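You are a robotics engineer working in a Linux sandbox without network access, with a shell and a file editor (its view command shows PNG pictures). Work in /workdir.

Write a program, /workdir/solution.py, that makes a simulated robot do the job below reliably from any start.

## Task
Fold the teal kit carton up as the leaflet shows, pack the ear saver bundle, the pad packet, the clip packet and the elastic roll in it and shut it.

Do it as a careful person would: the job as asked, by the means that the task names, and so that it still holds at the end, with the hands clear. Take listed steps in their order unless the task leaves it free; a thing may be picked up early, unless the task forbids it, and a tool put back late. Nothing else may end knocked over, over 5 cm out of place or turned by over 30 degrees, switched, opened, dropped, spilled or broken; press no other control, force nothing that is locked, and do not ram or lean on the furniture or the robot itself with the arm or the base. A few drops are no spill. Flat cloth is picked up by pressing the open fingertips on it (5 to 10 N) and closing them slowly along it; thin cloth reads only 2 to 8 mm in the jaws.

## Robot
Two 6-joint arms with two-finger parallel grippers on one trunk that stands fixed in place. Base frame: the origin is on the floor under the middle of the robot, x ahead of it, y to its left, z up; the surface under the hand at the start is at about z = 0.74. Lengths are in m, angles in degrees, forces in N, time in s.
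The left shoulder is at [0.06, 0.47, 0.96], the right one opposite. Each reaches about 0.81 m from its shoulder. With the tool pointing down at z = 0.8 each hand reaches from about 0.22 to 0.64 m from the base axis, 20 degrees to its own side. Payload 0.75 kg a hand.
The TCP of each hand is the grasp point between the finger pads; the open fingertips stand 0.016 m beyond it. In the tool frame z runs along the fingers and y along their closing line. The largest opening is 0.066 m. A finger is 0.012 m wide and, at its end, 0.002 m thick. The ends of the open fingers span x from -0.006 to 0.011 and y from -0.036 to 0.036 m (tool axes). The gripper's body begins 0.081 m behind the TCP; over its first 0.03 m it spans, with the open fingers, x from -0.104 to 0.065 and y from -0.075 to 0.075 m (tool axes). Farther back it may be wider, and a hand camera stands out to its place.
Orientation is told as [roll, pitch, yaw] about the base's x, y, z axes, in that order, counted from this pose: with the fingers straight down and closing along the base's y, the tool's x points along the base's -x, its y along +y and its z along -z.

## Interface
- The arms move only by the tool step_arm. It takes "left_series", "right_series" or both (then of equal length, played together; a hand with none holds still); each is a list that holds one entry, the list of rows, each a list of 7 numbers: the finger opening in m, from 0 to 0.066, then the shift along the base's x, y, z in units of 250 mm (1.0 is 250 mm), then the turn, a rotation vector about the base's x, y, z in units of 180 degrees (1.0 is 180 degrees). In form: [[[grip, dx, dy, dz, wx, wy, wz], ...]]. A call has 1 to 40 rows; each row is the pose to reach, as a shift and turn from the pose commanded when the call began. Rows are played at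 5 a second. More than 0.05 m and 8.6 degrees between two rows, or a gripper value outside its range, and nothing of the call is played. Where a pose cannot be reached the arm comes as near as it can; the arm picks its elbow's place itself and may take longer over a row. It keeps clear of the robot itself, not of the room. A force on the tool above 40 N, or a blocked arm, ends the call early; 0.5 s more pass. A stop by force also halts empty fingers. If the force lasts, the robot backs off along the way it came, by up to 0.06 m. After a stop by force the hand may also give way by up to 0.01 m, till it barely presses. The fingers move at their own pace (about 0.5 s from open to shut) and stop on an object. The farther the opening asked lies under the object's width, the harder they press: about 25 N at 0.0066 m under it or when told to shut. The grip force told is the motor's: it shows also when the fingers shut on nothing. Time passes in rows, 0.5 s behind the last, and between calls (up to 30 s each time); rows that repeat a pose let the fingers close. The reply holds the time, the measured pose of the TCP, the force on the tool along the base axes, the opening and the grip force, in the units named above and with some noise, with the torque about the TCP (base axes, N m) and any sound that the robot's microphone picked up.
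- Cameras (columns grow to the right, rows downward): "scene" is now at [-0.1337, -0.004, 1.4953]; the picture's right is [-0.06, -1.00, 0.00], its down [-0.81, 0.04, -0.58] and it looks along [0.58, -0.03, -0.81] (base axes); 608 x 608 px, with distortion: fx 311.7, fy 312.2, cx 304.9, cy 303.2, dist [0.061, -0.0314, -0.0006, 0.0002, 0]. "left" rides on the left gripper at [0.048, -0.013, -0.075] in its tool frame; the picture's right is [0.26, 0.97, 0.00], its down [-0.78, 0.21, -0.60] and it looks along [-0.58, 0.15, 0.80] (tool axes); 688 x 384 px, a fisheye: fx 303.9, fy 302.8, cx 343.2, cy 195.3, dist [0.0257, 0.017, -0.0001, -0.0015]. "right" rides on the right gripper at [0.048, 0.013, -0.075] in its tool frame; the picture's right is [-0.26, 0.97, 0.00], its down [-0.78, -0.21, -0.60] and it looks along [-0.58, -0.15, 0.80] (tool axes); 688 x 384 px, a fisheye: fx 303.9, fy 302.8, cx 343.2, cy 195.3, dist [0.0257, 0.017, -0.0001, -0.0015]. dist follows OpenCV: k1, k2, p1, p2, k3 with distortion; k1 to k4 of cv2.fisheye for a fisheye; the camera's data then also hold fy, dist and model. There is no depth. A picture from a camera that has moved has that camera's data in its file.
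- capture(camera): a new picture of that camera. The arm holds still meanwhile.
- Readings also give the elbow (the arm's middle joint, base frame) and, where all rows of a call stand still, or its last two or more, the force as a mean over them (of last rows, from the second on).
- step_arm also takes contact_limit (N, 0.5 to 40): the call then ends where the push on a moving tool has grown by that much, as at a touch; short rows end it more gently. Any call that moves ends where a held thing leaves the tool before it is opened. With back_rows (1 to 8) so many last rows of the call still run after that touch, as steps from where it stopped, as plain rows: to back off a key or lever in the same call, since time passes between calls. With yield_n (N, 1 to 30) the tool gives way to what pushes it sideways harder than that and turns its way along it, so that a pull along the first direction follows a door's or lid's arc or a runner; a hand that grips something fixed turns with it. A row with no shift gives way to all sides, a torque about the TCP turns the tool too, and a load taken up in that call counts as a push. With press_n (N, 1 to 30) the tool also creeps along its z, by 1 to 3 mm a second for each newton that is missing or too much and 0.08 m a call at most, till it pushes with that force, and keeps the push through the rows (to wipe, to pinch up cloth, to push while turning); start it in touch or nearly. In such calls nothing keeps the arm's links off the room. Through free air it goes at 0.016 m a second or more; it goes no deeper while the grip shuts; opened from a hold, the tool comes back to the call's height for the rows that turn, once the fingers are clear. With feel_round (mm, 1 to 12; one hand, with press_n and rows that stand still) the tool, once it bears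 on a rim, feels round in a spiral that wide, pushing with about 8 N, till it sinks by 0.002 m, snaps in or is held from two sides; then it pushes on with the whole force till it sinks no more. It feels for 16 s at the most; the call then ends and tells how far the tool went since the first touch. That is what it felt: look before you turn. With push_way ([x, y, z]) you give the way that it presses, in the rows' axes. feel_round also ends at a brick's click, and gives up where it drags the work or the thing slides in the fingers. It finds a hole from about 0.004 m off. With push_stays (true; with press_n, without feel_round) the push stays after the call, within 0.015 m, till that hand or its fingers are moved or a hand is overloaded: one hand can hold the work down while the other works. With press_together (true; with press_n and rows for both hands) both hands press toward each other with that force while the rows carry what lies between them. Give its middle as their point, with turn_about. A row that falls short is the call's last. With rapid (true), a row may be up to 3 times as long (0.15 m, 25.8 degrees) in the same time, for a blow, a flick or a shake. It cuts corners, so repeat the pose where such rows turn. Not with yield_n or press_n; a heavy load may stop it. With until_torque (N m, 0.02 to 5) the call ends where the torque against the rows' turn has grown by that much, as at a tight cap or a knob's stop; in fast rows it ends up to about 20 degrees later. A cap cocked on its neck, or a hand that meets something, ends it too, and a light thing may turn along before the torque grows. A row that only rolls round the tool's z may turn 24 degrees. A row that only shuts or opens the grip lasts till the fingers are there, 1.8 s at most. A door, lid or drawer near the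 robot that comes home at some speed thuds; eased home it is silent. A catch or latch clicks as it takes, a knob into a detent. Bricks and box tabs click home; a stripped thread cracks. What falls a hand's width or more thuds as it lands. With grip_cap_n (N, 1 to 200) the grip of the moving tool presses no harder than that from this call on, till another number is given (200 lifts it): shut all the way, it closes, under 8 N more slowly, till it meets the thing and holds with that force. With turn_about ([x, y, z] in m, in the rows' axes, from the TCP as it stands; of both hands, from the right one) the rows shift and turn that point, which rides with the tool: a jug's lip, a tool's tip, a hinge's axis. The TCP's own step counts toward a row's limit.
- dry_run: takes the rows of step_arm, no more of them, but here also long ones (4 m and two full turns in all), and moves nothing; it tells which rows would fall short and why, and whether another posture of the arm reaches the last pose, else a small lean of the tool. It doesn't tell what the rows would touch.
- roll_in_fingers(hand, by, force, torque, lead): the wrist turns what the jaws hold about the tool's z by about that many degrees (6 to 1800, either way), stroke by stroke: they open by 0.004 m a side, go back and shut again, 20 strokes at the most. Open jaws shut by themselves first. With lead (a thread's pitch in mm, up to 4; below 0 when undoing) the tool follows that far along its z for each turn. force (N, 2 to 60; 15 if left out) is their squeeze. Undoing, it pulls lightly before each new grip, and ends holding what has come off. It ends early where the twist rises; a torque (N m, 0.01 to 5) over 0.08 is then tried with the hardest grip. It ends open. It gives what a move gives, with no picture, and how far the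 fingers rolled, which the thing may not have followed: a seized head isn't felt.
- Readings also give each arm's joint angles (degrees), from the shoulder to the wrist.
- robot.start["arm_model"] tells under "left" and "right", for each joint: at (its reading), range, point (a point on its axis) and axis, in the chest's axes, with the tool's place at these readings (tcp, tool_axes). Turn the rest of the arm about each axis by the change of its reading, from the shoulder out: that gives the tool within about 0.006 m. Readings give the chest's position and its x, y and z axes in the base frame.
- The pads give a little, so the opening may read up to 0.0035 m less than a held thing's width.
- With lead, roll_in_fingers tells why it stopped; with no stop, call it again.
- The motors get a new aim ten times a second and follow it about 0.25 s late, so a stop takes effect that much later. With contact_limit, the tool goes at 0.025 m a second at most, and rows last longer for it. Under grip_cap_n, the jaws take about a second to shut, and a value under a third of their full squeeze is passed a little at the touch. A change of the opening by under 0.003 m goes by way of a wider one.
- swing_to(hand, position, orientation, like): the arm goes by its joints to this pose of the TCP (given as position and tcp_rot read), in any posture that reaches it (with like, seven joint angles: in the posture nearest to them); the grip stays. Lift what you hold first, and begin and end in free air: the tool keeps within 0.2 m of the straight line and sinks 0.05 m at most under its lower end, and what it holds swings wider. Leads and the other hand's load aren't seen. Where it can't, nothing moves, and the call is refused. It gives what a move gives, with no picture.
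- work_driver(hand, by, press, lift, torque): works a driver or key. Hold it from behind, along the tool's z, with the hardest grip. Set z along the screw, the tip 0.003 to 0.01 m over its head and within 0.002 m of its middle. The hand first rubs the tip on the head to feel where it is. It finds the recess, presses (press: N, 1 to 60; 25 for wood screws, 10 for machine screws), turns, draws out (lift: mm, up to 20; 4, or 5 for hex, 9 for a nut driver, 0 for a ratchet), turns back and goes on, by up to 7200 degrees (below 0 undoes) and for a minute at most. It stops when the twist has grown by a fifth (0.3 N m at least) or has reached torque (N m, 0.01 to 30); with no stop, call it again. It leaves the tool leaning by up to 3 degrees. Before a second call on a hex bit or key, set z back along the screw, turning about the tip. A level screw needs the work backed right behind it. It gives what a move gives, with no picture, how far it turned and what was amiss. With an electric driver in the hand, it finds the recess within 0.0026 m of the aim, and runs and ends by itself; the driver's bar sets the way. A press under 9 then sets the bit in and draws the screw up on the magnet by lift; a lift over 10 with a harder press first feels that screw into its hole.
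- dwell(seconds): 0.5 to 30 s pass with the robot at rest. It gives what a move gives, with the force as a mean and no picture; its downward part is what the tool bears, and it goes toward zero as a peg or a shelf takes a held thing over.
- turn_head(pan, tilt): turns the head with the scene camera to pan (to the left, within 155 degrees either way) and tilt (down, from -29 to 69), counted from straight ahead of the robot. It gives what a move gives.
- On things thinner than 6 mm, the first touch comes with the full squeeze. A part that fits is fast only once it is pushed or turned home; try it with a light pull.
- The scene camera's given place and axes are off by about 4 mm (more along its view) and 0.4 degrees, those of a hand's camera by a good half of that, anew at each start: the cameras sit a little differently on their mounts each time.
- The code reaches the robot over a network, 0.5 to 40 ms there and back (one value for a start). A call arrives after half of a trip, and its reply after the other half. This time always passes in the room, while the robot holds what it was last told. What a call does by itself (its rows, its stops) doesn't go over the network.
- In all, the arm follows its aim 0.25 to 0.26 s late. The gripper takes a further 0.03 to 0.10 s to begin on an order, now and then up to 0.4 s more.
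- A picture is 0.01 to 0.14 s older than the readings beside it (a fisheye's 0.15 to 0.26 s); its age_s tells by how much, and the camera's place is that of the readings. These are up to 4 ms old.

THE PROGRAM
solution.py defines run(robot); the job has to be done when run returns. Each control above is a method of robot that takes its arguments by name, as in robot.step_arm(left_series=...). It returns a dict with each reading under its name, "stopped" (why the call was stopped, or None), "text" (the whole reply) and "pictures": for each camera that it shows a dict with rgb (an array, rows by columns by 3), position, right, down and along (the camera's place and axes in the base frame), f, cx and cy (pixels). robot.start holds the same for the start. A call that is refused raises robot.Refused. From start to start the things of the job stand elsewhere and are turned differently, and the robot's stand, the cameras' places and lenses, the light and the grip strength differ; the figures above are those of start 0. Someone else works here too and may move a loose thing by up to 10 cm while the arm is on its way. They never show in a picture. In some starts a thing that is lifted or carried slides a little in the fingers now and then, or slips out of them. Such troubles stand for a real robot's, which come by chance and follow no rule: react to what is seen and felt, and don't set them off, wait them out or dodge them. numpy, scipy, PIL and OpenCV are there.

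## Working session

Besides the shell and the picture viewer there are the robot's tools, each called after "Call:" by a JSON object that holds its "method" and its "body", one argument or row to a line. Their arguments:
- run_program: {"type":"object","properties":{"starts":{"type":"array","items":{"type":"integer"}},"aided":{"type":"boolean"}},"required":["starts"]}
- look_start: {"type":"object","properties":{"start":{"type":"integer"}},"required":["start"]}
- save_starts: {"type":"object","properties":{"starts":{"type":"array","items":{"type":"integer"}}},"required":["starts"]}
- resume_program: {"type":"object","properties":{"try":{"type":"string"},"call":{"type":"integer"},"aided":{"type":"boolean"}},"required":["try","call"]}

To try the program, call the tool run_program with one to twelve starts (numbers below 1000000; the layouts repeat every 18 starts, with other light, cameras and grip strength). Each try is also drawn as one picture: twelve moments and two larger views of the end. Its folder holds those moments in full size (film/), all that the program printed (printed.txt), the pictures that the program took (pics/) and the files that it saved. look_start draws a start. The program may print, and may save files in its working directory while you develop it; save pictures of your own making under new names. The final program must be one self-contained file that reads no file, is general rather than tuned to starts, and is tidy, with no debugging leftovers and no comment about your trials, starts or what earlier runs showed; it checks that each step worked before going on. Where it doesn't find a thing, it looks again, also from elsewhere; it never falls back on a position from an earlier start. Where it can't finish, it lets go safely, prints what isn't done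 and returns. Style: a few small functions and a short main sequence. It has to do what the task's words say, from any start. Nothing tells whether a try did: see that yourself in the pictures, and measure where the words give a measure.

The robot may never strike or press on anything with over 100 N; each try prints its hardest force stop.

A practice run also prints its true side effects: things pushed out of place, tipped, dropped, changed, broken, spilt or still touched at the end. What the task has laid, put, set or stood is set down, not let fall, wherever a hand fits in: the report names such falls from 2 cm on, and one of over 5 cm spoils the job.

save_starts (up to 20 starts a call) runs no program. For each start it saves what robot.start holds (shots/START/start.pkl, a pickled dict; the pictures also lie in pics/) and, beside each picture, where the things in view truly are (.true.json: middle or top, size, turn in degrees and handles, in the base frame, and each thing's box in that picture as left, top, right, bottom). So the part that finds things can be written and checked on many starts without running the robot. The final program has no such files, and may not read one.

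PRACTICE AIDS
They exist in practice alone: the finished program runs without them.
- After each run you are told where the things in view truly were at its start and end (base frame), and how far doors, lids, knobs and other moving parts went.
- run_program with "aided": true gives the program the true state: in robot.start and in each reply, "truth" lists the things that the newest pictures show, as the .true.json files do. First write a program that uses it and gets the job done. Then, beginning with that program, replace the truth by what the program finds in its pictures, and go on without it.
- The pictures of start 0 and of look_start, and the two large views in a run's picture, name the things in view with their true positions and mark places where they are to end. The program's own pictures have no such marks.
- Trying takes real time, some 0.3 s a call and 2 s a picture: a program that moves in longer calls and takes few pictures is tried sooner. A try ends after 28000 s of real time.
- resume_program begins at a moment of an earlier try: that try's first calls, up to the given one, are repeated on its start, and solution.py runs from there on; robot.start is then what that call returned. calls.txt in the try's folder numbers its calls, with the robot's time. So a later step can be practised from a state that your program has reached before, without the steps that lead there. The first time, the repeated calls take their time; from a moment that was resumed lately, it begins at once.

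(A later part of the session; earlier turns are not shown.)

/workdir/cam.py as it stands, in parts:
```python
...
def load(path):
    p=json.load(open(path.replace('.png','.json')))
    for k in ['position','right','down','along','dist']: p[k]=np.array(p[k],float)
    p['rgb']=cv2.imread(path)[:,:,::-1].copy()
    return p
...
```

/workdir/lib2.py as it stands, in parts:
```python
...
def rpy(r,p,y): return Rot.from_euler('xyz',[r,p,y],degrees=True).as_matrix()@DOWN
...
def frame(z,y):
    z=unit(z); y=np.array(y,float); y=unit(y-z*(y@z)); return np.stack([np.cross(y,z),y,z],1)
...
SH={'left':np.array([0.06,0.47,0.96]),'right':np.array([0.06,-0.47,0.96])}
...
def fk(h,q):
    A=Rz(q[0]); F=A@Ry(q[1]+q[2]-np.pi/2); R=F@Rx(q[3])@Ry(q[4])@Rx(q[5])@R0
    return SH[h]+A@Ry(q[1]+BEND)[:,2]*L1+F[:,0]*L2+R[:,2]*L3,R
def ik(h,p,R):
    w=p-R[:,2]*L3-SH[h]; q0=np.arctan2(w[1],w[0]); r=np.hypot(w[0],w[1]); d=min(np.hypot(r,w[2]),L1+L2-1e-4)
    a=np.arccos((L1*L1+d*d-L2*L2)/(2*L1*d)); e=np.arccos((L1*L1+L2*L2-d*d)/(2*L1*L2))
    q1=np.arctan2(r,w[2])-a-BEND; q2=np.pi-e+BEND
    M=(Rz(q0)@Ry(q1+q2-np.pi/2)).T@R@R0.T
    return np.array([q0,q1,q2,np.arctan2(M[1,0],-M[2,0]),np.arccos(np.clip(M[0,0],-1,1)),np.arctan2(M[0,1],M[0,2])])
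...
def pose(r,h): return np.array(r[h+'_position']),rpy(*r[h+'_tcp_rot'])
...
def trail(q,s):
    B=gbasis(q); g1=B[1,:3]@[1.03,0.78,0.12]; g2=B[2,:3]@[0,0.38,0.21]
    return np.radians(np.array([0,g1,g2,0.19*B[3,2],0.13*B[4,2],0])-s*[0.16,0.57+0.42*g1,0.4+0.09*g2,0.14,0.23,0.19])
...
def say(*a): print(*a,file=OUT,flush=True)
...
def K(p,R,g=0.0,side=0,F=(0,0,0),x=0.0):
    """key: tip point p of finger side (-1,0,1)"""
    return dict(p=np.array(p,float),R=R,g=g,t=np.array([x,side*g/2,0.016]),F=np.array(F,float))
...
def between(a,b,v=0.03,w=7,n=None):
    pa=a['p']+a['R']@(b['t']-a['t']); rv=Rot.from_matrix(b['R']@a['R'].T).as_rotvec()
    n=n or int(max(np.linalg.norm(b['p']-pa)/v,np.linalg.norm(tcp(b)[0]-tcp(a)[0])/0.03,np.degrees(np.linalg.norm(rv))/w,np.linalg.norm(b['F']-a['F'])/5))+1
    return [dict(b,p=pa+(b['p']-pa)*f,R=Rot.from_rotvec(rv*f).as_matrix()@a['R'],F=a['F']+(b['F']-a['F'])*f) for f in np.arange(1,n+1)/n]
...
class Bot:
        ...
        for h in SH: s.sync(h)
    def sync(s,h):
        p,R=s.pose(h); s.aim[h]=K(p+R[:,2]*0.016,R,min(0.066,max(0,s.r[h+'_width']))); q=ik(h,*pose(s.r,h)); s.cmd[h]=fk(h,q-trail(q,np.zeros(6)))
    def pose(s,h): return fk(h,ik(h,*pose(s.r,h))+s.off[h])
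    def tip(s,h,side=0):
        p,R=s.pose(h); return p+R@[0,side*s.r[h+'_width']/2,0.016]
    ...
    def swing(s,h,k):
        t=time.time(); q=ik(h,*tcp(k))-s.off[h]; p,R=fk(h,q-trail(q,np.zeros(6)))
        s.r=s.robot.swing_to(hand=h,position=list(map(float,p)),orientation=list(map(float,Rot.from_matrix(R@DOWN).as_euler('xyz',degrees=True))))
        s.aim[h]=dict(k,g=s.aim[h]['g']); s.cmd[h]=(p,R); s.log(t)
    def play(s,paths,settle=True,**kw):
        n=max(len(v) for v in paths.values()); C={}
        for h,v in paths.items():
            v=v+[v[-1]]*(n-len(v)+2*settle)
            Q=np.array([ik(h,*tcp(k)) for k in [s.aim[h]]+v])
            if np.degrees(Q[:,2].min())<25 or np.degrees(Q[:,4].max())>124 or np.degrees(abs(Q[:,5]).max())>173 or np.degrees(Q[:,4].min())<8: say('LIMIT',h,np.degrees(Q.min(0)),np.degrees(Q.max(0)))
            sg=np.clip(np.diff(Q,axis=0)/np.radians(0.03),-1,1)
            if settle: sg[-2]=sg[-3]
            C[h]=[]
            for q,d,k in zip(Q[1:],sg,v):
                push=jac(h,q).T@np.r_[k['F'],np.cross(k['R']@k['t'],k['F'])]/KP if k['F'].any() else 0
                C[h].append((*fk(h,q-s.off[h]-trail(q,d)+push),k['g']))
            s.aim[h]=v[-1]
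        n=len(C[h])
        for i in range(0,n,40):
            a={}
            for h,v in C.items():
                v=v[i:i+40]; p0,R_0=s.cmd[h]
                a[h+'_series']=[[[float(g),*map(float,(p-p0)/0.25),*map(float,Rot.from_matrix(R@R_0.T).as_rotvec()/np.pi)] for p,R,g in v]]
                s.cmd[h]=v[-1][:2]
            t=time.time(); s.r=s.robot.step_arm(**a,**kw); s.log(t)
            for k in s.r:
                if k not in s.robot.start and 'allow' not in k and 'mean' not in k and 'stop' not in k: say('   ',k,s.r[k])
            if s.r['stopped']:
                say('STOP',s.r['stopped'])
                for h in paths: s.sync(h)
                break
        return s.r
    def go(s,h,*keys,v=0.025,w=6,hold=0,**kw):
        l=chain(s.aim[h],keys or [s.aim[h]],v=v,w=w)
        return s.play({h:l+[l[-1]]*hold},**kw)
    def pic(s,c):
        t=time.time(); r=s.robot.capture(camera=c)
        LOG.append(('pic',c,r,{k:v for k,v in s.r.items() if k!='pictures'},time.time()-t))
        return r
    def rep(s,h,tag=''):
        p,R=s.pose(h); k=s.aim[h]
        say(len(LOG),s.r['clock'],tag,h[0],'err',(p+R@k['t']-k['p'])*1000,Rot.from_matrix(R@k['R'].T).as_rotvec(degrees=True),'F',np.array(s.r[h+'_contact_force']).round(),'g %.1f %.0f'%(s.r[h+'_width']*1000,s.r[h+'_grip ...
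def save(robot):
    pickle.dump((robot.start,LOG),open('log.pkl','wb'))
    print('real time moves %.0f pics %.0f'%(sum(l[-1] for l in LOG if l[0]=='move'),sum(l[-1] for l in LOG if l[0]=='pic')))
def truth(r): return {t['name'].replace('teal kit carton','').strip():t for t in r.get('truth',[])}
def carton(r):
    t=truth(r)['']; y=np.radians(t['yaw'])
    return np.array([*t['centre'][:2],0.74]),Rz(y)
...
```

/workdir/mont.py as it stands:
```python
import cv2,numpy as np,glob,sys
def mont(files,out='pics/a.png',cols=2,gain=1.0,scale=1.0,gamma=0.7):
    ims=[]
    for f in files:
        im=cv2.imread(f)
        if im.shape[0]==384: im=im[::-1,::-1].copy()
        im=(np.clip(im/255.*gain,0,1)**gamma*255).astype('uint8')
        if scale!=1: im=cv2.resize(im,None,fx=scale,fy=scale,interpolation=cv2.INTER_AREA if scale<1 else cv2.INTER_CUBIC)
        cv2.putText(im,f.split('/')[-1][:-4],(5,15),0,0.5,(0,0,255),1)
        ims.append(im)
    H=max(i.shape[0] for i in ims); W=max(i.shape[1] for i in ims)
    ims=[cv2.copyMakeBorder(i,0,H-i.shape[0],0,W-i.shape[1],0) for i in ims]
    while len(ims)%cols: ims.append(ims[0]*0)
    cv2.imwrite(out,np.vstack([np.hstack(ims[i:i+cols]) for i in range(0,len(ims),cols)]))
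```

View /workdir/runs/011_start7/film.png

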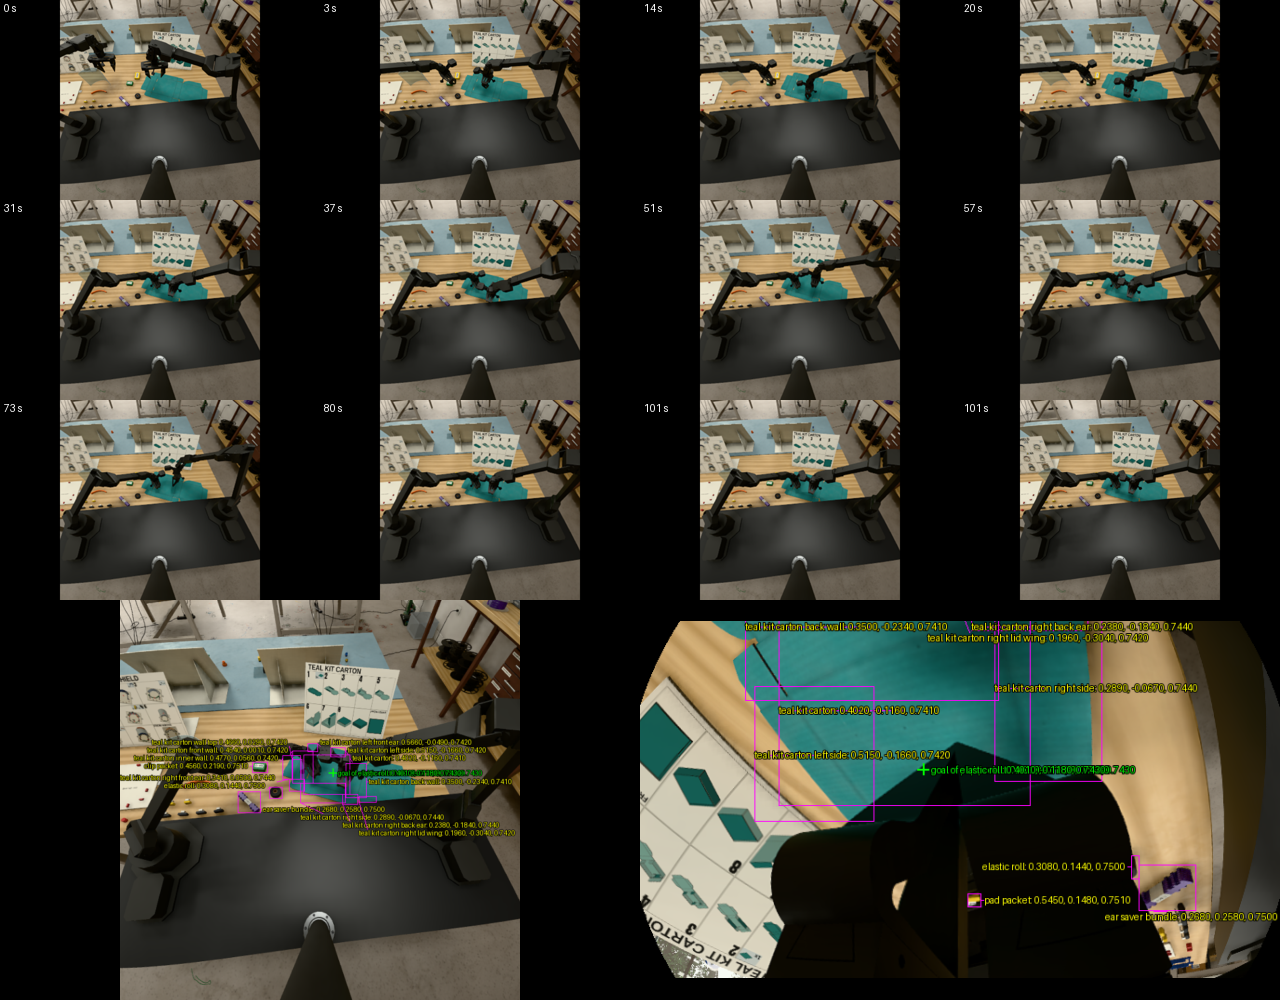

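```bash
cd /workdir && cat runs/011_start7/printed.txt | head -30; ls runs/011_start7/pics runs/002_start3/pics runs/003_start3/pics; head -c 1500 runs/011_start7/calls.txt
```

```text
real time moves 123 pics 9
runs/002_start3/pics:
000_left.json
000_left.png
000_right.json
000_right.png
000_scene.json
000_scene.png

runs/003_start3/pics:
000_left.json
000_left.png
000_right.json
000_right.png
000_scene.json
000_scene.png
002_right.json
002_right.png

runs/011_start7/pics:
000_left.json
000_left.png
000_right.json
000_right.png
000_scene.json
000_scene.png
003_scene.json
003_scene.png
012_right.json
012_right.png
021_left.json
021_left.png
045_left.json
045_left.png
046_scene.json
046_scene.png
1 1.7 s swing_to
2 3.2 s swing_to
3 3.3 s capture
4 5.2 s step_arm
5 6.8 s step_arm
6 8.5 s step_arm
7 9.7 s step_arm
8 11.6 s step_arm
9 13.9 s step_arm
10 13.9 s capture
11 16.2 s step_arm
12 18.2 s step_arm
13 19.9 s step_arm
14 23.5 s step_arm
15 25.6 s step_arm
16 27.4 s step_arm
17 27.5 s capture
18 30.6 s step_arm
19 32.8 s step_arm
20 36.9 s step_arm
21 40.2 s step_arm
22 42.4 s step_arm
23 46.5 s step_arm
24 50.6 s step_arm
25 53.1 s step_arm
26 57.2 s step_arm
27 61.6 s step_arm
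28 64.5 s step_arm
29 68.7 s step_arm
30 73.2 s step_arm
31 76.2 s step_arm
32 80.3 s step_arm
33 80.3 s capture
34 80.4 s capture
35 100.9 s dwell
```

```bash
cd /workdir && python - <<'E'
s=open('lib2.py').read()
s=s.replace("""    def sync(s,h):
        p,R=s.pose(h); s.aim[h]=K(p+R[:,2]*0.016,R,min(0.066,max(0,s.r[h+'_width']))); q=ik(h,*pose(s.r,h)); s.cmd[h]=fk(h,q-trail(q,np.zeros(6)))""",
"""    def sync(s,h,sag=1):
        p,R=s.pose(h); s.aim[h]=K(p+R[:,2]*0.016,R,s.aim[h]['g'] if h in s.aim else min(0.066,max(0,s.r[h+'_width']))); q=ik(h,*pose(s.r,h)); s.cmd[h]=fk(h,q-sag*trail(q,np.zeros(6)))""")
s=s.replace("""            if s.r['stopped']:
                say('STOP',s.r['stopped'])
                for h in paths: s.sync(h)
                break""","""            if s.r['stopped'] or any('out of reach' in k for k in s.r):
                say('STOP',s.r['stopped'])
                for h in paths: s.sync(h,not s.r['stopped'])
                break""")
open('lib2.py','w').write(s)
E
cat > e6.py <<'E'
OFF={'left':[0.84,-0.27,0.21,-1.79,1.38,1.02],'right':[1.4,0.0,0.1,-2.74,-0.84,0.5]}
def run(robot):
    try: main(robot)
    finally: save(robot)
def main(robot):
    b=Bot(robot,OFF); h='right'
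    b.swing('left',K([0.3,0.25,0.9],rpy(0,0,-45)))
    b.swing('right',K([0.33,-0.3,0.9],rpy(0,0,60)))
    b.pic('scene')
    for sx,cap,F,nm in ((1,14,18,'right side'),(-1,20,24,'left side')):
        o,C=carton(b.r); n=C[:,0]*sx; H=o+C@[0.0965*sx,0.04,0.003]
        def key(phi,dz=0,F=0,g=0.066,gc=None,d=0.009):
            c,s=np.cos(np.radians(phi)),np.sin(np.radians(phi))
            k=K(H-n*d+UP*(dz+max(0,-s*g-0.003)),frame(n*s-UP*c,(n*c+UP*s)*sx),g,-sx,-UP*F)
            if gc is not None: k['g']=gc
            return k
        b.go(h,key(-5,0.08),key(-5,0.02)); b.go(h,key(-5,0.004),v=0.01); b.rep(h,'above')
        b.go(h,key(-3,0,F),v=0.002); b.rep(h,'press')
        b.go(h,key(-3,0,F,0.06,0.04),grip_cap_n=cap,settle=False); b.rep(h,'squeeze')
        b.go(h,key(52,0,F*0.7,0.056,0.04,0.004),w=8); b.rep(h,'roll')
        b.pic(h)
        b.go(h,key(52,0.004,0,0.056,0.04,0.004),key(52,0.01,0,0.066,0.066,0.004)); b.rep(h,'open')
        b.go(h,key(30,0.06,0),key(0,0.08,0)); b.rep(h,'up')
        if truth(b.r)[nm]['now']<25: continue
        def gr(th,g,up=0.02,out=0.0,F=0):
            c,s=np.cos(np.radians(th)),np.sin(np.radians(th)); w=n*c+UP*s; m=n*s-UP*c
            return K(H+w*up+m*out,frame(-w,m*sx),g,0,-UP*F)
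        for top in (90,110,125,135):
            o,C=carton(b.r); n=C[:,0]*sx; H=o+C@[0.0965*sx,0.04,0.0015]
            th=truth(b.r)[nm]['now']; t=max(th,70)
            out=0.04*np.sin(np.radians(t-th))
            b.go(h,gr(t,0.04,0.075,out),gr(t,0.04,0.028,out),grip_cap_n=200); b.rep(h,'straddle')
            b.go(h,gr(t,0.03,0.028,out*0.6),gr(t,0.02,0.028,out*0.3),gr(t,0.0,0.028),hold=3); b.rep(h,'grip')
            b.go(h,*[gr(a,0,0.028,0,4) for a in np.linspace(t,top,8)]); b.rep(h,'fold %d'%top)
            b.go(h,gr(top-20,0,0.028),gr(top-20,0.04,0.028),hold=3); b.rep(h,'let go')
            b.go(h,gr(top-20,0.04,0.08)); b.rep(h,'up')
        b.pic(h)
        b.go(h,gr(90,0.04,0.1))
    b.pic('scene')
E
cat lib2.py e6.py > solution.py
```

```text
(no output)
```

Call:
{"method": "run_program", "body": {
  "starts": [7],
  "aided": true
}}

```text
start 7: the program ran to its end; ended at 33 s after 20 calls; force stops 0; side effects: none; picture: runs/012_start7/film.png
truly, at the start (base frame, m): teal kit carton middle [0.392, -0.112, 0.741], turned 157.0 degrees; ear saver bundle middle [0.268, 0.258, 0.75], turned 41.0 degrees; teal kit carton inside top [0.392, -0.113, 0.743], turned 157.0 degrees; pad packet middle [0.545, 0.148, 0.751], turned -6.0 degrees; clip packet middle [0.456, 0.219, 0.751], turned -101.0 degrees; elastic roll middle [0.308, 0.144, 0.75], turned 180.0 degrees; teal kit carton right side middle [0.279, -0.064, 0.741], turned to 0.0 degrees (shut 90.0, open 0.0); teal kit carton right front ear middle [0.329, 0.054, 0.741], turned to -0.0 degrees (shut 90.0, open 0.0); shield visor middle [0.499, 0.49, 0.82], turned -93.0 degrees; wide pad middle [0.245, 0.38, 0.749], turned -85.0 degrees; teal kit carton front wall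 middle [0.442, 0.006, 0.741], turned to -0.0 degrees (shut 90.0, open 0.0); chin guard middle [0.391, 0.49, 0.747], turned -88.0 degrees; teal kit carton right back ear middle [0.229, -0.182, 0.741], turned to 0.0 degrees (shut 90.0, open 0.0); teal kit carton wall top middle [0.454, 0.034, 0.741], turned to -0.0 degrees (shut 90.0, open 0.0); wide pad middle [0.245, 0.45, 0.749], turned -88.0 degrees; teal kit carton inner wall middle [0.465, 0.061, 0.741], turned to 0.0 degrees (shut 90.0, open 0.0)
truly, at the end (base frame, m): teal kit carton middle [0.386, -0.109, 0.742], turned 157.0 degrees; ear saver bundle middle [0.268, 0.258, 0.75], turned 41.0 degrees; teal kit carton inside top [0.385, -0.111, 0.743], turned 157.0 degrees; pad packet middle [0.545, 0.148, 0.751], turned -6.0 degrees; clip packet middle [0.456, 0.219, 0.751], turned -101.0 degrees; elastic roll middle [0.308, 0.144, 0.75], turned 180.0 degrees; teal kit carton left side middle [0.499, -0.158, 0.742], turned to 0.1 degrees (shut 90.0, open 0.0); teal kit carton left back ear middle [0.448, -0.275, 0.742], turned to 0.6 degrees (shut 90.0, open 0.0); teal kit carton back wall middle [0.335, -0.227, 0.741], turned to -0.0 degrees (shut 90.0, open 0.0); teal kit carton left front ear middle [0.55, -0.041, 0.742], turned to 0.3 degrees (shut 90.0, open 0.0); wide pad middle [0.245, 0.38, 0.749], turned -85.0 degrees; leaflet middle [0.719, -0.234, 0.873], turned -105.0 degrees; teal kit carton front wall middle [0.437, 0.009, 0.742], turned to 0.5 degrees (shut 90.0, open 0.0); teal kit carton left lid wing middle [0.389, -0.388, 0.742], turned to 0.0 degrees (shut 90.0, open 0.0); teal kit carton wall top middle [0.449, 0.036, 0.742], turned to -0.1 degrees (shut 90.0, open 0.0); teal kit carton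 right front ear middle [0.324, 0.056, 0.746], turned to -0.1 degrees (shut 90.0, open 0.0)
truly, parts that move: teal kit carton right side turns from 90 (shut) to 0 (open) degrees: 0 at the start, 0 to 10.9 on the way, 10.9 at the end; teal kit carton right front ear turns from 90 (shut) to 0 (open) degrees: -0 at the start, -0.1 to -0 on the way, -0.1 at the end; teal kit carton front wall turns from 90 (shut) to 0 (open) degrees: -0 at the start, -0 to 0.5 on the way, 0.5 at the end; teal kit carton right back ear turns from 90 (shut) to 0 (open) degrees: 0 at the start, 0 to 0.1 on the way, 0.1 at the end; teal kit carton wall top turns from 90 (shut) to 0 (open) degrees: -0 at the start, -0.1 to -0 on the way, -0.1 at the end; teal kit carton inner wall turns from 90 (shut) to 0 (open) degrees: 0 at the start, 0 to 0 on the way, 0 at the end; teal kit carton lid turns from 90 (shut) to 0 (open) degrees: 0 at the start, -0.1 to 0 on the way, 0 at the end; teal kit carton back wall turns from 90 (shut) to 0 (open) degrees: -0 at the start, -0 to 0.1 on the way, -0 at the end
real time moves 37 pics 8
```

```bash
cd /workdir && cat $(ls -d runs/*|tail -1)/out.txt
```

```text
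5 7.9 above r err [-0.4 -1.2 -0.4] [-0.2  0.2  0.1] F [-3. -4. -2.] g 66.0 0  C=[0.392, -0.112, 0.741] 157.0 t0
6 9.6 press r err [-1.  -1.1  0.2] [-0.   0.4 -0.1] F [ 2.  2. 15.] g 65.8 0  C=[0.392, -0.112, 0.741] 157.0 t0
7 10.9 squeeze r err [-3.4 -0.1  0.3] [-0.   0.4  0. ] F [-8. -8. 22.] g 58.6 13  C=[0.391, -0.111, 0.741] 157.0 t0
8 13.7 roll r err [ 0.2  0.4 -3.5] [-0.6 -0.8 -0.7] F [ 0.  0. 12.] g 41.5 0 rs=10.9 C=[0.393, -0.112, 0.741] 157.0 t0
10 15.5 open r err [ 0.2 -0.3 -0.6] [-0.3 -0.  -0. ] F [ 2.  4. -2.] g 66.0 0 rs=10.9 C=[0.393, -0.112, 0.741] 157.0 t0
11 18.2 up r err [0.4 0.2 0.3] [ 0.2 -0.1  0. ] F [ 3.  2. -2.] g 66.0 0 rs=10.9 C=[0.393, -0.112, 0.741] 157.0 t0
13 23.1 above r err [-0.5  1.2  0.5] [ 0.1 -0.1  0.1] F [ 1.  2. -2.] g 66.0 0  C=[0.393, -0.112, 0.741] 157.0 t0
14 25.1 press r err [-0.3 -1.8 -0.6] [-0.1 -0.5  0.1] F [-3. -3. 19.] g 65.5 0  C=[0.393, -0.112, 0.741] 157.0 t0
15 25.8 squeeze r err [ 1.9 -2.5  0.1] [-0.1 -0.5 -0. ] F [18.  8. 13.] g 57.6 12 ls=0.6 C=[0.394, -0.112, 0.741] 157.0 t0
16 28.1 roll r err [-1.5 -1.1 -4.8] [0.7 1.5 0.4] F [-0. -3. 14.] g 37.9 0 lbe=0.6 rs=10.9 C=[0.389, -0.111, 0.741] 156.0 t0
18 30.1 open r err [-1.7 -1.1 -1.2] [-0.1  0.2 -0.1] F [-2. -3. -2.] g 65.8 0 lbe=0.6 rs=10.9 C=[0.386, -0.109, 0.742] 157.0 t0
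19 32.9 up r err [-0.9  0.9  0.4] [-0.1 -0.1  0.1] F [-4. -2. -1.] g 65.8 0 lbe=0.6 C=[0.386, -0.109, 0.742] 157.0 t0
```

```bash
cd /workdir && python -c "
from mont import *
import glob
mont(sorted(glob.glob('runs/012_start7/pics/0*_right.png'))[1:],cols=2)"
```

```text
(no output)
```

View /workdir/pics/a.png

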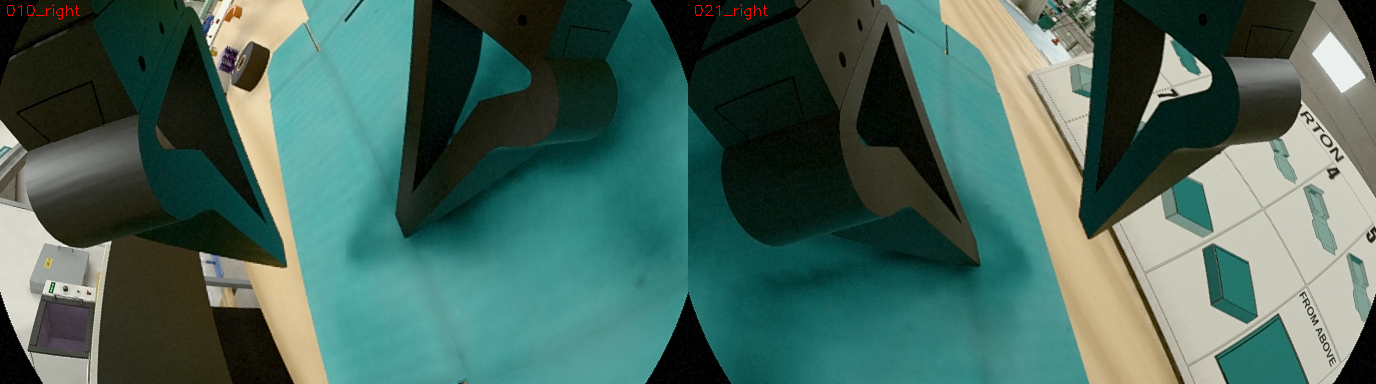

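```bash
cd /workdir && cat > e7.py <<'E'
OFF={'left':[0.84,-0.27,0.21,-1.79,1.38,1.02],'right':[1.4,0.0,0.1,-2.74,-0.84,0.5]}
def run(robot):
    try: main(robot)
    finally: save(robot)
def both(b,f,vals,hold=0,v=0.025,w=6,**kw):
    P={h:[] for h in SH}; a=dict(b.aim)
    for x in vals:
        k={h:f(h,*x) for h in SH}; n=max(len(between(a[h],k[h],v,w)) for h in SH)
        for h in SH: P[h]+=between(a[h],k[h],n=n)
        a=k
    b.play({h:P[h]+[P[h][-1]]*hold for h in SH},**kw)
def main(robot):
    b=Bot(robot,OFF)
    b.swing('left',K([0.3,0.1,0.9],rpy(0,0,-90)))
    b.swing('right',K([0.4,-0.35,0.9],rpy(0,0,60)))
    b.pic('scene')
    o,C=carton(b.r); S={'left':1,'right':-1}; Z={h:0 for h in SH}
    def key(h,th,out,dz,F,P=0,g=0.066,lean=6):
        sx=S[h]; n=C[:,0]*sx; H=o+C@[0.0965*sx,0,0]; c,s=np.cos(np.radians(th)),np.sin(np.radians(th)); be=np.radians(lean)
        return K(H+(n*c+UP*s)*0.0533+n*out+UP*(dz+Z[h]),frame(-n*np.sin(be)-UP*np.cos(be),-n),g,-1,-n*F-UP*P)
    def rep(t):
        for h in SH: b.rep(h,t)
    both(b,key,[(0,0.008,0.06,0),(0,0.008,0.01,0)]); rep('above')
    both(b,key,[(0,0.008,0,0,0),(0,0.008,0,0,8)],v=0.003); rep('down')
    for h in SH: Z[h]=b.tip(h,-1)[2]-0.74
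    for F in (4,8,12):
        both(b,key,[(0,0,0,F,3)],v=0.003); rep('push %d'%F)
    for th in (4,8,15,25,40):
        both(b,key,[(th,0,0,min(12,4/np.sin(np.radians(th))))],v=0.003); rep('th %d'%th)
    b.pic('left'); b.pic('right')
E
cat lib2.py e7.py > solution.py
```

```text
(no output)
```

Call:
{"method": "run_program", "body": {
  "starts": [7],
  "aided": true
}}

```text
start 7: the program crashed; ended at 0 s after 1 calls; force stops 0; side effects: none; picture: runs/013_start7/film.png
truly, at the start (base frame, m): teal kit carton middle [0.392, -0.112, 0.741], turned 157.0 degrees; ear saver bundle middle [0.268, 0.258, 0.75], turned 41.0 degrees; teal kit carton inside top [0.392, -0.113, 0.743], turned 157.0 degrees; pad packet middle [0.545, 0.148, 0.751], turned -6.0 degrees; clip packet middle [0.456, 0.219, 0.751], turned -101.0 degrees; elastic roll middle [0.308, 0.144, 0.75], turned 180.0 degrees; teal kit carton right side middle [0.279, -0.064, 0.741], turned to 0.0 degrees (shut 90.0, open 0.0); teal kit carton right front ear middle [0.329, 0.054, 0.741], turned to -0.0 degrees (shut 90.0, open 0.0); shield visor middle [0.499, 0.49, 0.82], turned -93.0 degrees; wide pad middle [0.245, 0.38, 0.749], turned -85.0 degrees; teal kit carton front wall middle [0.442, 0.006, 0.741], turned to -0.0 degrees (shut 90.0, open 0.0); chin guard middle [0.391, 0.49, 0.747], turned -88.0 degrees; teal kit carton right back ear middle [0.229, -0.182, 0.741], turned to 0.0 degrees (shut 90.0, open 0.0); teal kit carton wall top middle [0.454, 0.034, 0.741], turned to -0.0 degrees (shut 90.0, open 0.0); wide pad middle [0.245, 0.45, 0.749], turned -88.0 degrees; teal kit carton inner wall middle [0.465, 0.061, 0.741], turned to 0.0 degrees (shut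 90.0, open 0.0)
truly, at the end (base frame, m): teal kit carton middle [0.392, -0.112, 0.741], turned 157.0 degrees; ear saver bundle middle [0.268, 0.258, 0.75], turned 41.0 degrees; teal kit carton inside top [0.392, -0.113, 0.743], turned 157.0 degrees; pad packet middle [0.545, 0.148, 0.751], turned -6.0 degrees; clip packet middle [0.456, 0.219, 0.751], turned -101.0 degrees; elastic roll middle [0.308, 0.144, 0.75], turned 180.0 degrees; teal kit carton right side middle [0.279, -0.064, 0.741], turned to 0.0 degrees (shut 90.0, open 0.0); teal kit carton right front ear middle [0.329, 0.054, 0.741], turned to -0.0 degrees (shut 90.0, open 0.0); shield visor middle [0.499, 0.49, 0.82], turned -93.0 degrees; wide pad middle [0.245, 0.38, 0.749], turned -85.0 degrees; teal kit carton front wall middle [0.442, 0.006, 0.741], turned to -0.0 degrees (shut 90.0, open 0.0); chin guard middle [0.391, 0.49, 0.747], turned -88.0 degrees; teal kit carton right back ear middle [0.229, -0.182, 0.741], turned to 0.0 degrees (shut 90.0, open 0.0); teal kit carton wall top middle [0.454, 0.034, 0.741], turned to -0.0 degrees (shut 90.0, open 0.0); wide pad middle [0.245, 0.45, 0.749], turned -88.0 degrees; teal kit carton inner wall middle [0.465, 0.061, 0.741], turned to 0.0 degrees (shut 90.0, open 0.0)
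truly, parts that move: teal kit carton right side turns from 90 (shut) to 0 (open) degrees: 0 at the start, 0 to 0 on the way, 0 at the end; teal kit carton right front ear turns from 90 (shut) to 0 (open) degrees: -0 at the start, -0 to -0 on the way, -0 at the end; teal kit carton front wall turns from 90 (shut) to 0 (open) degrees: -0 at the start, -0 to -0 on the way, -0 at the end; teal kit carton right back ear turns from 90 (shut) to 0 (open) degrees: 0 at the start, 0 to 0 on the way, 0 at the end; teal kit carton wall top turns from 90 (shut) to 0 (open) degrees: -0 at the start, -0 to -0 on the way, -0 at the end; teal kit carton inner wall turns from 90 (shut) to 0 (open) degrees: 0 at the start, 0 to 0 on the way, 0 at the end
real time moves 0 pics 0
Traceback (most recent call last):
  File "solution.py", line 121, in run
    try: main(robot)
         ~~~~^^^^^^^
  File "solution.py", line 132, in main
    b.swing('left',K([0.3,0.1,0.9],rpy(0,0,-90)))
    ~~~~~~~^^^^^^^^^^^^^^^^^^^^^^^^^^^^^^^^^^^^^^
  File "solution.py", line 58, in swing
    s.r=s.robot.swing_to(hand=h,position=list(map(float,p)),orientation=list(map(float,Rot.from_matrix(R@DOWN).as_euler('xyz',degrees=True))))
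        ~~~~~~~~~~~~~~~~^^^^^^^^^^^^^^^^^^^^^^^^^^^^^^^^^^^^^^^^^^^^^^^^^^^^^^^^^^^^^^^^^^^^^^^^^^^^^^^^^^^^^^^^^^^^^^^^^^^^^^^^^^^^^^^^^^^^^^
Refused: it found no way there; nothing moved
```

```bash
cd /workdir && cat $(ls -d runs/*|tail -1)/out.txt
```

```text
(no output)
```

```bash
cd /workdir && python - <<'E'
import pickle
for i in range(18):
    s=pickle.load(open(f'shots/{i}/start.pkl','rb')); print(i,s['left_position'],s['left_tcp_rot'],s['right_position'],s['right_tcp_rot'],s['head pan, tilt'])
s=open('e7.py').read()
s=s.replace("""    b.swing('left',K([0.3,0.1,0.9],rpy(0,0,-90)))
    b.swing('right',K([0.4,-0.35,0.9],rpy(0,0,60)))
""","""    b.swing('right',K([0.4,-0.35,0.9],rpy(0,0,60)))
    b.swing('left',K([0.3,0.1,0.9],rpy(0,0,-90)))
""")
open('e7.py','w').write(s)
E
cat lib2.py e7.py > solution.py
```

```text
0 [0.3978, 0.1288, 0.9668] [0.6, 0.5, -0.1] [0.2629, -0.1215, 1.0754] [-0.5, 0.3, 0.1] [-3.2, 54.4]
1 [0.2904, 0.0088, 1.0742] [0.6, 0.3, -0.1] [0.41, -0.3944, 1.0746] [-0.3, 0.4, 0.1] [-10.9, 50.8]
2 [0.3724, 0.6526, 0.9722] [-1.3, 2.0, 0.1] [0.3901, -0.2942, 0.9706] [-0.3, 0.4, 0.2] [-12.0, 45.0]
3 [0.3491, 0.0531, 0.9788] [0.6, 0.6, -0.1] [0.3965, -0.3374, 1.0769] [-0.1, 0.5, 0.1] [-2.2, 61.2]
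4 [0.3744, 0.187, 1.0012] [0.5, 0.4, 0.0] [0.3226, -0.1464, 1.0216] [-0.4, 0.3, 0.1] [-2.8, 63.7]
5 [0.3535, 0.0117, 0.9949] [0.7, 0.6, -0.1] [0.4453, -0.3688, 1.0174] [-0.3, 0.6, 0.1] [-16.2, 44.9]
6 [0.4445, 0.31, 1.0276] [0.2, 0.6, 0.0] [0.3366, -0.1089, 0.9771] [-0.6, 0.4, 0.1] [-5.9, 49.5]
7 [0.3874, 0.2866, 0.9985] [0.4, 0.6, -0.1] [0.2883, -0.0297, 1.0173] [-0.8, 0.4, 0.0] [-5.6, 61.5]
8 [0.3516, 0.0372, 0.9682] [0.7, 0.5, -0.1] [0.3566, -0.218, 1.0175] [-0.3, 0.6, 0.0] [-8.1, 51.2]
9 [0.354, 0.2224, 1.0084] [0.5, 0.6, -0.1] [0.2822, -0.0678, 1.0642] [-0.6, 0.3, 0.1] [-8.1, 62.4]
10 [0.3497, 0.2303, 1.0243] [0.4, 0.4, 0.0] [0.334, -0.1179, 1.0028] [-0.6, 0.4, 0.0] [6.6, 53.4]
11 [0.279, 0.0786, 1.0533] [0.7, 0.3, -0.1] [0.3703, -0.1945, 1.037] [-0.5, 0.5, 0.0] [-8.1, 50.2]
12 [0.3438, 0.0859, 0.9707] [0.6, 0.4, -0.1] [0.4601, -0.3236, 0.9913] [-0.2, 0.6, 0.1] [-16.2, 43.2]
13 [0.3525, 0.0339, 1.0285] [0.8, 0.4, 0.0] [0.3248, -0.2634, 1.0646] [-0.2, 0.3, 0.0] [-10.1, 61.2]
14 [0.3453, 0.0782, 1.0005] [0.7, 0.5, -0.1] [0.3706, -0.2448, 1.0239] [-0.4, 0.5, 0.0] [-18.2, 59.0]
15 [0.2769, 0.0874, 1.0761] [0.6, 0.3, 0.0] [0.3479, -0.2326, 1.0622] [-0.4, 0.4, -0.1] [-9.6, 59.4]
16 [0.3288, 0.258, 1.0494] [0.3, 0.5, -0.1] [0.343, -0.0879, 1.0177] [-0.6, 0.4, 0.0] [-2.7, 48.0]
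17 [0.3195, 0.1538, 1.0685] [0.6, 0.4, 0.0] [0.2819, -0.0679, 1.0645] [-0.6, 0.4, 0.1] [3.2, 58.6]
```

Call:
{"method": "run_program", "body": {
  "starts": [7],
  "aided": true
}}

```text
start 7: the program ran to its end; ended at 23 s after 15 calls; force stops 2, the hardest at 40 N; side effects: none; picture: runs/014_start7/film.png
truly, at the start (base frame, m): teal kit carton middle [0.392, -0.112, 0.741], turned 157.0 degrees; ear saver bundle middle [0.268, 0.258, 0.75], turned 41.0 degrees; teal kit carton inside top [0.392, -0.113, 0.743], turned 157.0 degrees; pad packet middle [0.545, 0.148, 0.751], turned -6.0 degrees; clip packet middle [0.456, 0.219, 0.751], turned -101.0 degrees; elastic roll middle [0.308, 0.144, 0.75], turned 180.0 degrees; teal kit carton right side middle [0.279, -0.064, 0.741], turned to 0.0 degrees (shut 90.0, open 0.0); teal kit carton right front ear middle [0.329, 0.054, 0.741], turned to -0.0 degrees (shut 90.0, open 0.0); shield visor middle [0.499, 0.49, 0.82], turned -93.0 degrees; wide pad middle [0.245, 0.38, 0.749], turned -85.0 degrees; teal kit carton front wall middle [0.442, 0.006, 0.741], turned to -0.0 degrees (shut 90.0, open 0.0); chin guard middle [0.391, 0.49, 0.747], turned -88.0 degrees; teal kit carton right back ear middle [0.229, -0.182, 0.741], turned to 0.0 degrees (shut 90.0, open 0.0); teal kit carton wall top middle [0.454, 0.034, 0.741], turned to -0.0 degrees (shut 90.0, open 0.0); wide pad middle [0.245, 0.45, 0.749], turned -88.0 degrees; teal kit carton inner wall middle [0.465, 0.061, 0.741], turned to 0.0 degrees (shut 90.0, open 0.0)
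truly, at the end (base frame, m): teal kit carton middle [0.398, -0.117, 0.742], turned 158.0 degrees; ear saver bundle middle [0.268, 0.258, 0.75], turned 41.0 degrees; teal kit carton inside top [0.398, -0.119, 0.743], turned 158.0 degrees; pad packet middle [0.545, 0.148, 0.751], turned -6.0 degrees; clip packet middle [0.456, 0.219, 0.751], turned -101.0 degrees; elastic roll middle [0.308, 0.144, 0.75], turned 180.0 degrees; teal kit carton right side middle [0.284, -0.071, 0.742], turned to 1.2 degrees (shut 90.0, open 0.0); teal kit carton left side middle [0.513, -0.163, 0.742], turned to 0.2 degrees (shut 90.0, open 0.0); teal kit carton right back ear middle [0.237, -0.189, 0.742], turned to 0.1 degrees (shut 90.0, open 0.0); teal kit carton left back ear middle [0.465, -0.281, 0.742], turned to -0.0 degrees (shut 90.0, open 0.0); teal kit carton right front ear middle [0.332, 0.047, 0.742], turned to 0.1 degrees (shut 90.0, open 0.0); teal kit carton left front ear middle [0.56, -0.045, 0.742], turned to 0.1 degrees (shut 90.0, open 0.0); teal kit carton back wall middle [0.351, -0.236, 0.742], turned to 0.2 degrees (shut 90.0, open 0.0); leaflet middle [0.719, -0.234, 0.873], turned -105.0 degrees; teal kit carton front wall middle [0.446, 0.002, 0.742], turned to -0.0 degrees (shut 90.0, open 0.0); teal kit carton wall top middle [0.458, 0.03, 0.741], turned to 0.0 degrees (shut 90.0, open 0.0)
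truly, parts that move: teal kit carton right side turns from 90 (shut) to 0 (open) degrees: 0 at the start, 0 to 2.1 on the way, 1.2 at the end; teal kit carton right front ear turns from 90 (shut) to 0 (open) degrees: -0 at the start, -0 to 0.1 on the way, 0.1 at the end; teal kit carton front wall turns from 90 (shut) to 0 (open) degrees: -0 at the start, -0 to -0 on the way, -0 at the end; teal kit carton right back ear turns from 90 (shut) to 0 (open) degrees: 0 at the start, 0 to 0.1 on the way, 0.1 at the end; teal kit carton wall top turns from 90 (shut) to 0 (open) degrees: -0 at the start, -0 to -0 on the way, 0 at the end; teal kit carton inner wall turns from 90 (shut) to 0 (open) degrees: 0 at the start, 0 to 0 on the way, 0 at the end; teal kit carton left lid wing turns from 90 (shut) to 0 (open) degrees: 0 at the start, 0 to 0 on the way, 0 at the end; teal kit carton left back ear turns from 90 (shut) to 0 (open) degrees: 0 at the start, 0 to 0 on the way, -0 at the end
real time moves 29 pics 4
```

```bash
cd /workdir && cat $(ls -d runs/*|tail -1)/out.txt
```

```text
4 7.2 above l err [0.8 0.6 0.5] [-0.  -0.   0.2] F [ 0. -1. -1.] g 66.0 0  C=[0.392, -0.112, 0.741] 157.0 t0
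4 7.2 above r err [-1.  -1.8 -2.1] [-0.3  0.4  0.1] F [-10.  -8.  -2.] g 66.0 0  C=[0.392, -0.112, 0.741] 157.0 t0
5 9.3 down l err [0.7 0.1 0.6] [-0.1 -0.1  0.3] F [  6. -16.   6.] g 65.8 0  C=[0.392, -0.112, 0.741] 157.0 t0
5 9.3 down r err [ 0.5 -0.6  0.4] [ 0.  -0.2  0.1] F [19. 11.  6.] g 66.0 0  C=[0.392, -0.112, 0.741] 157.0 t0
STOP stopped in row 5 (left hand): the force on the tool passed its limit at 40 N (the readings are from after the stop); the commanded pose is now the measured one
6 10.8 push 4 l err [0. 0. 0.] [0. 0. 0.] F [  6. -17.   2.] g 66.0 0  C=[0.391, -0.112, 0.742] 157.0 t0
6 10.8 push 4 r err [0. 0. 0.] [0. 0. 0.] F [-10.  -7.   1.] g 66.0 0  C=[0.391, -0.112, 0.742] 157.0 t0
7 12.1 push 8 l err [ 3.5 -1.   0.6] [-0.9  0.8  1.7] F [-19.   2.  -2.] g 66.0 0  C=[0.396, -0.112, 0.75] 158.0 t3
7 12.1 push 8 r err [ 3.9  4.3 17.6] [-0.3 -1.9  1.4] F [  8. -20.  -0.] g 66.0 0  C=[0.396, -0.112, 0.75] 158.0 t3
8 13.3 push 12 l err [ 3.5 -1.4  0.9] [-1.2  1.   1.5] F [-33.  15.  -1.] g 66.0 1 rs=1.2 C=[0.396, -0.113, 0.751] 158.0 t4
8 13.3 push 12 r err [ 3.3  2.4 19.3] [-0.8 -1.5  1.5] F [ 29. -18.   1.] g 66.0 0 rs=1.2 C=[0.396, -0.113, 0.751] 158.0 t4
STOP stopped in row 3 (left hand): the force on the tool passed its limit at 40 N (the readings are from after the stop); the commanded pose is now the measured one
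9 14.3 th 4 l err [0. 0. 0.] [0. 0. 0.] F [-1. -2. -0.] g 66.0 0 rs=2.1 bw=-0.9 C=[0.397, -0.115, 0.754] 159.0 t5
9 14.3 th 4 r err [0. 0. 0.] [0. 0. 0.] F [ 0. -0.  1.] g 66.0 0 rs=2.1 bw=-0.9 C=[0.397, -0.115, 0.754] 159.0 t5
10 17.1 th 8 l err [ 4.8 -4.3  2.8] [-2.   0.8  1.6] F [-34.  20.  -3.] g 66.0 0 rs=2 bw=-1.2 C=[0.398, -0.117, 0.757] 158.0 t3
10 17.1 th 8 r err [ 5.8 -1.7 17. ] [-1.4 -1.8  1.3] F [ 18. -26.  -2.] g 66.0 0 rs=2 bw=-1.2 C=[0.398, -0.117, 0.757] 158.0 t3
11 19.2 th 15 l err [ 5.2 -1.7 -0.9] [-1.4  0.9  1.5] F [ 1.  1. -2.] g 66.0 0 rs=1.2 C=[0.398, -0.117, 0.742] 158.0 t0
11 19.2 th 15 r err [ 5.4 -3.  12.3] [-1.5 -1.5  1.2] F [ 1.  0. -2.] g 66.0 0 rs=1.2 C=[0.398, -0.117, 0.742] 158.0 t0
12 21.0 th 25 l err [-9.3 -6.3 -0.5] [-1.2  1.5  0.4] F [ 3. -8.  1.] g 66.0 0 rs=1.2 C=[0.398, -0.117, 0.742] 158.0 t0
12 21.0 th 25 r err [ 15.  -11.4  12.3] [-1.2 -2.2 -0. ] F [16. 10. -2.] g 66.0 0 rs=1.2 C=[0.398, -0.117, 0.742] 158.0 t0
13 22.9 th 40 l err [-27.1 -10.3  -1.3] [-0.4  2.3 -0.9] F [-1.  1. -1.] g 66.0 0 rs=1.2 C=[0.398, -0.117, 0.742] 158.0 t0
13 22.9 th 40 r err [ 30.3 -26.7  14.6] [-1.2 -2.8 -2.1] F [ 2.  2. -2.] g 66.0 0 rs=1.2 C=[0.398, -0.117, 0.742] 158.0 t0
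```

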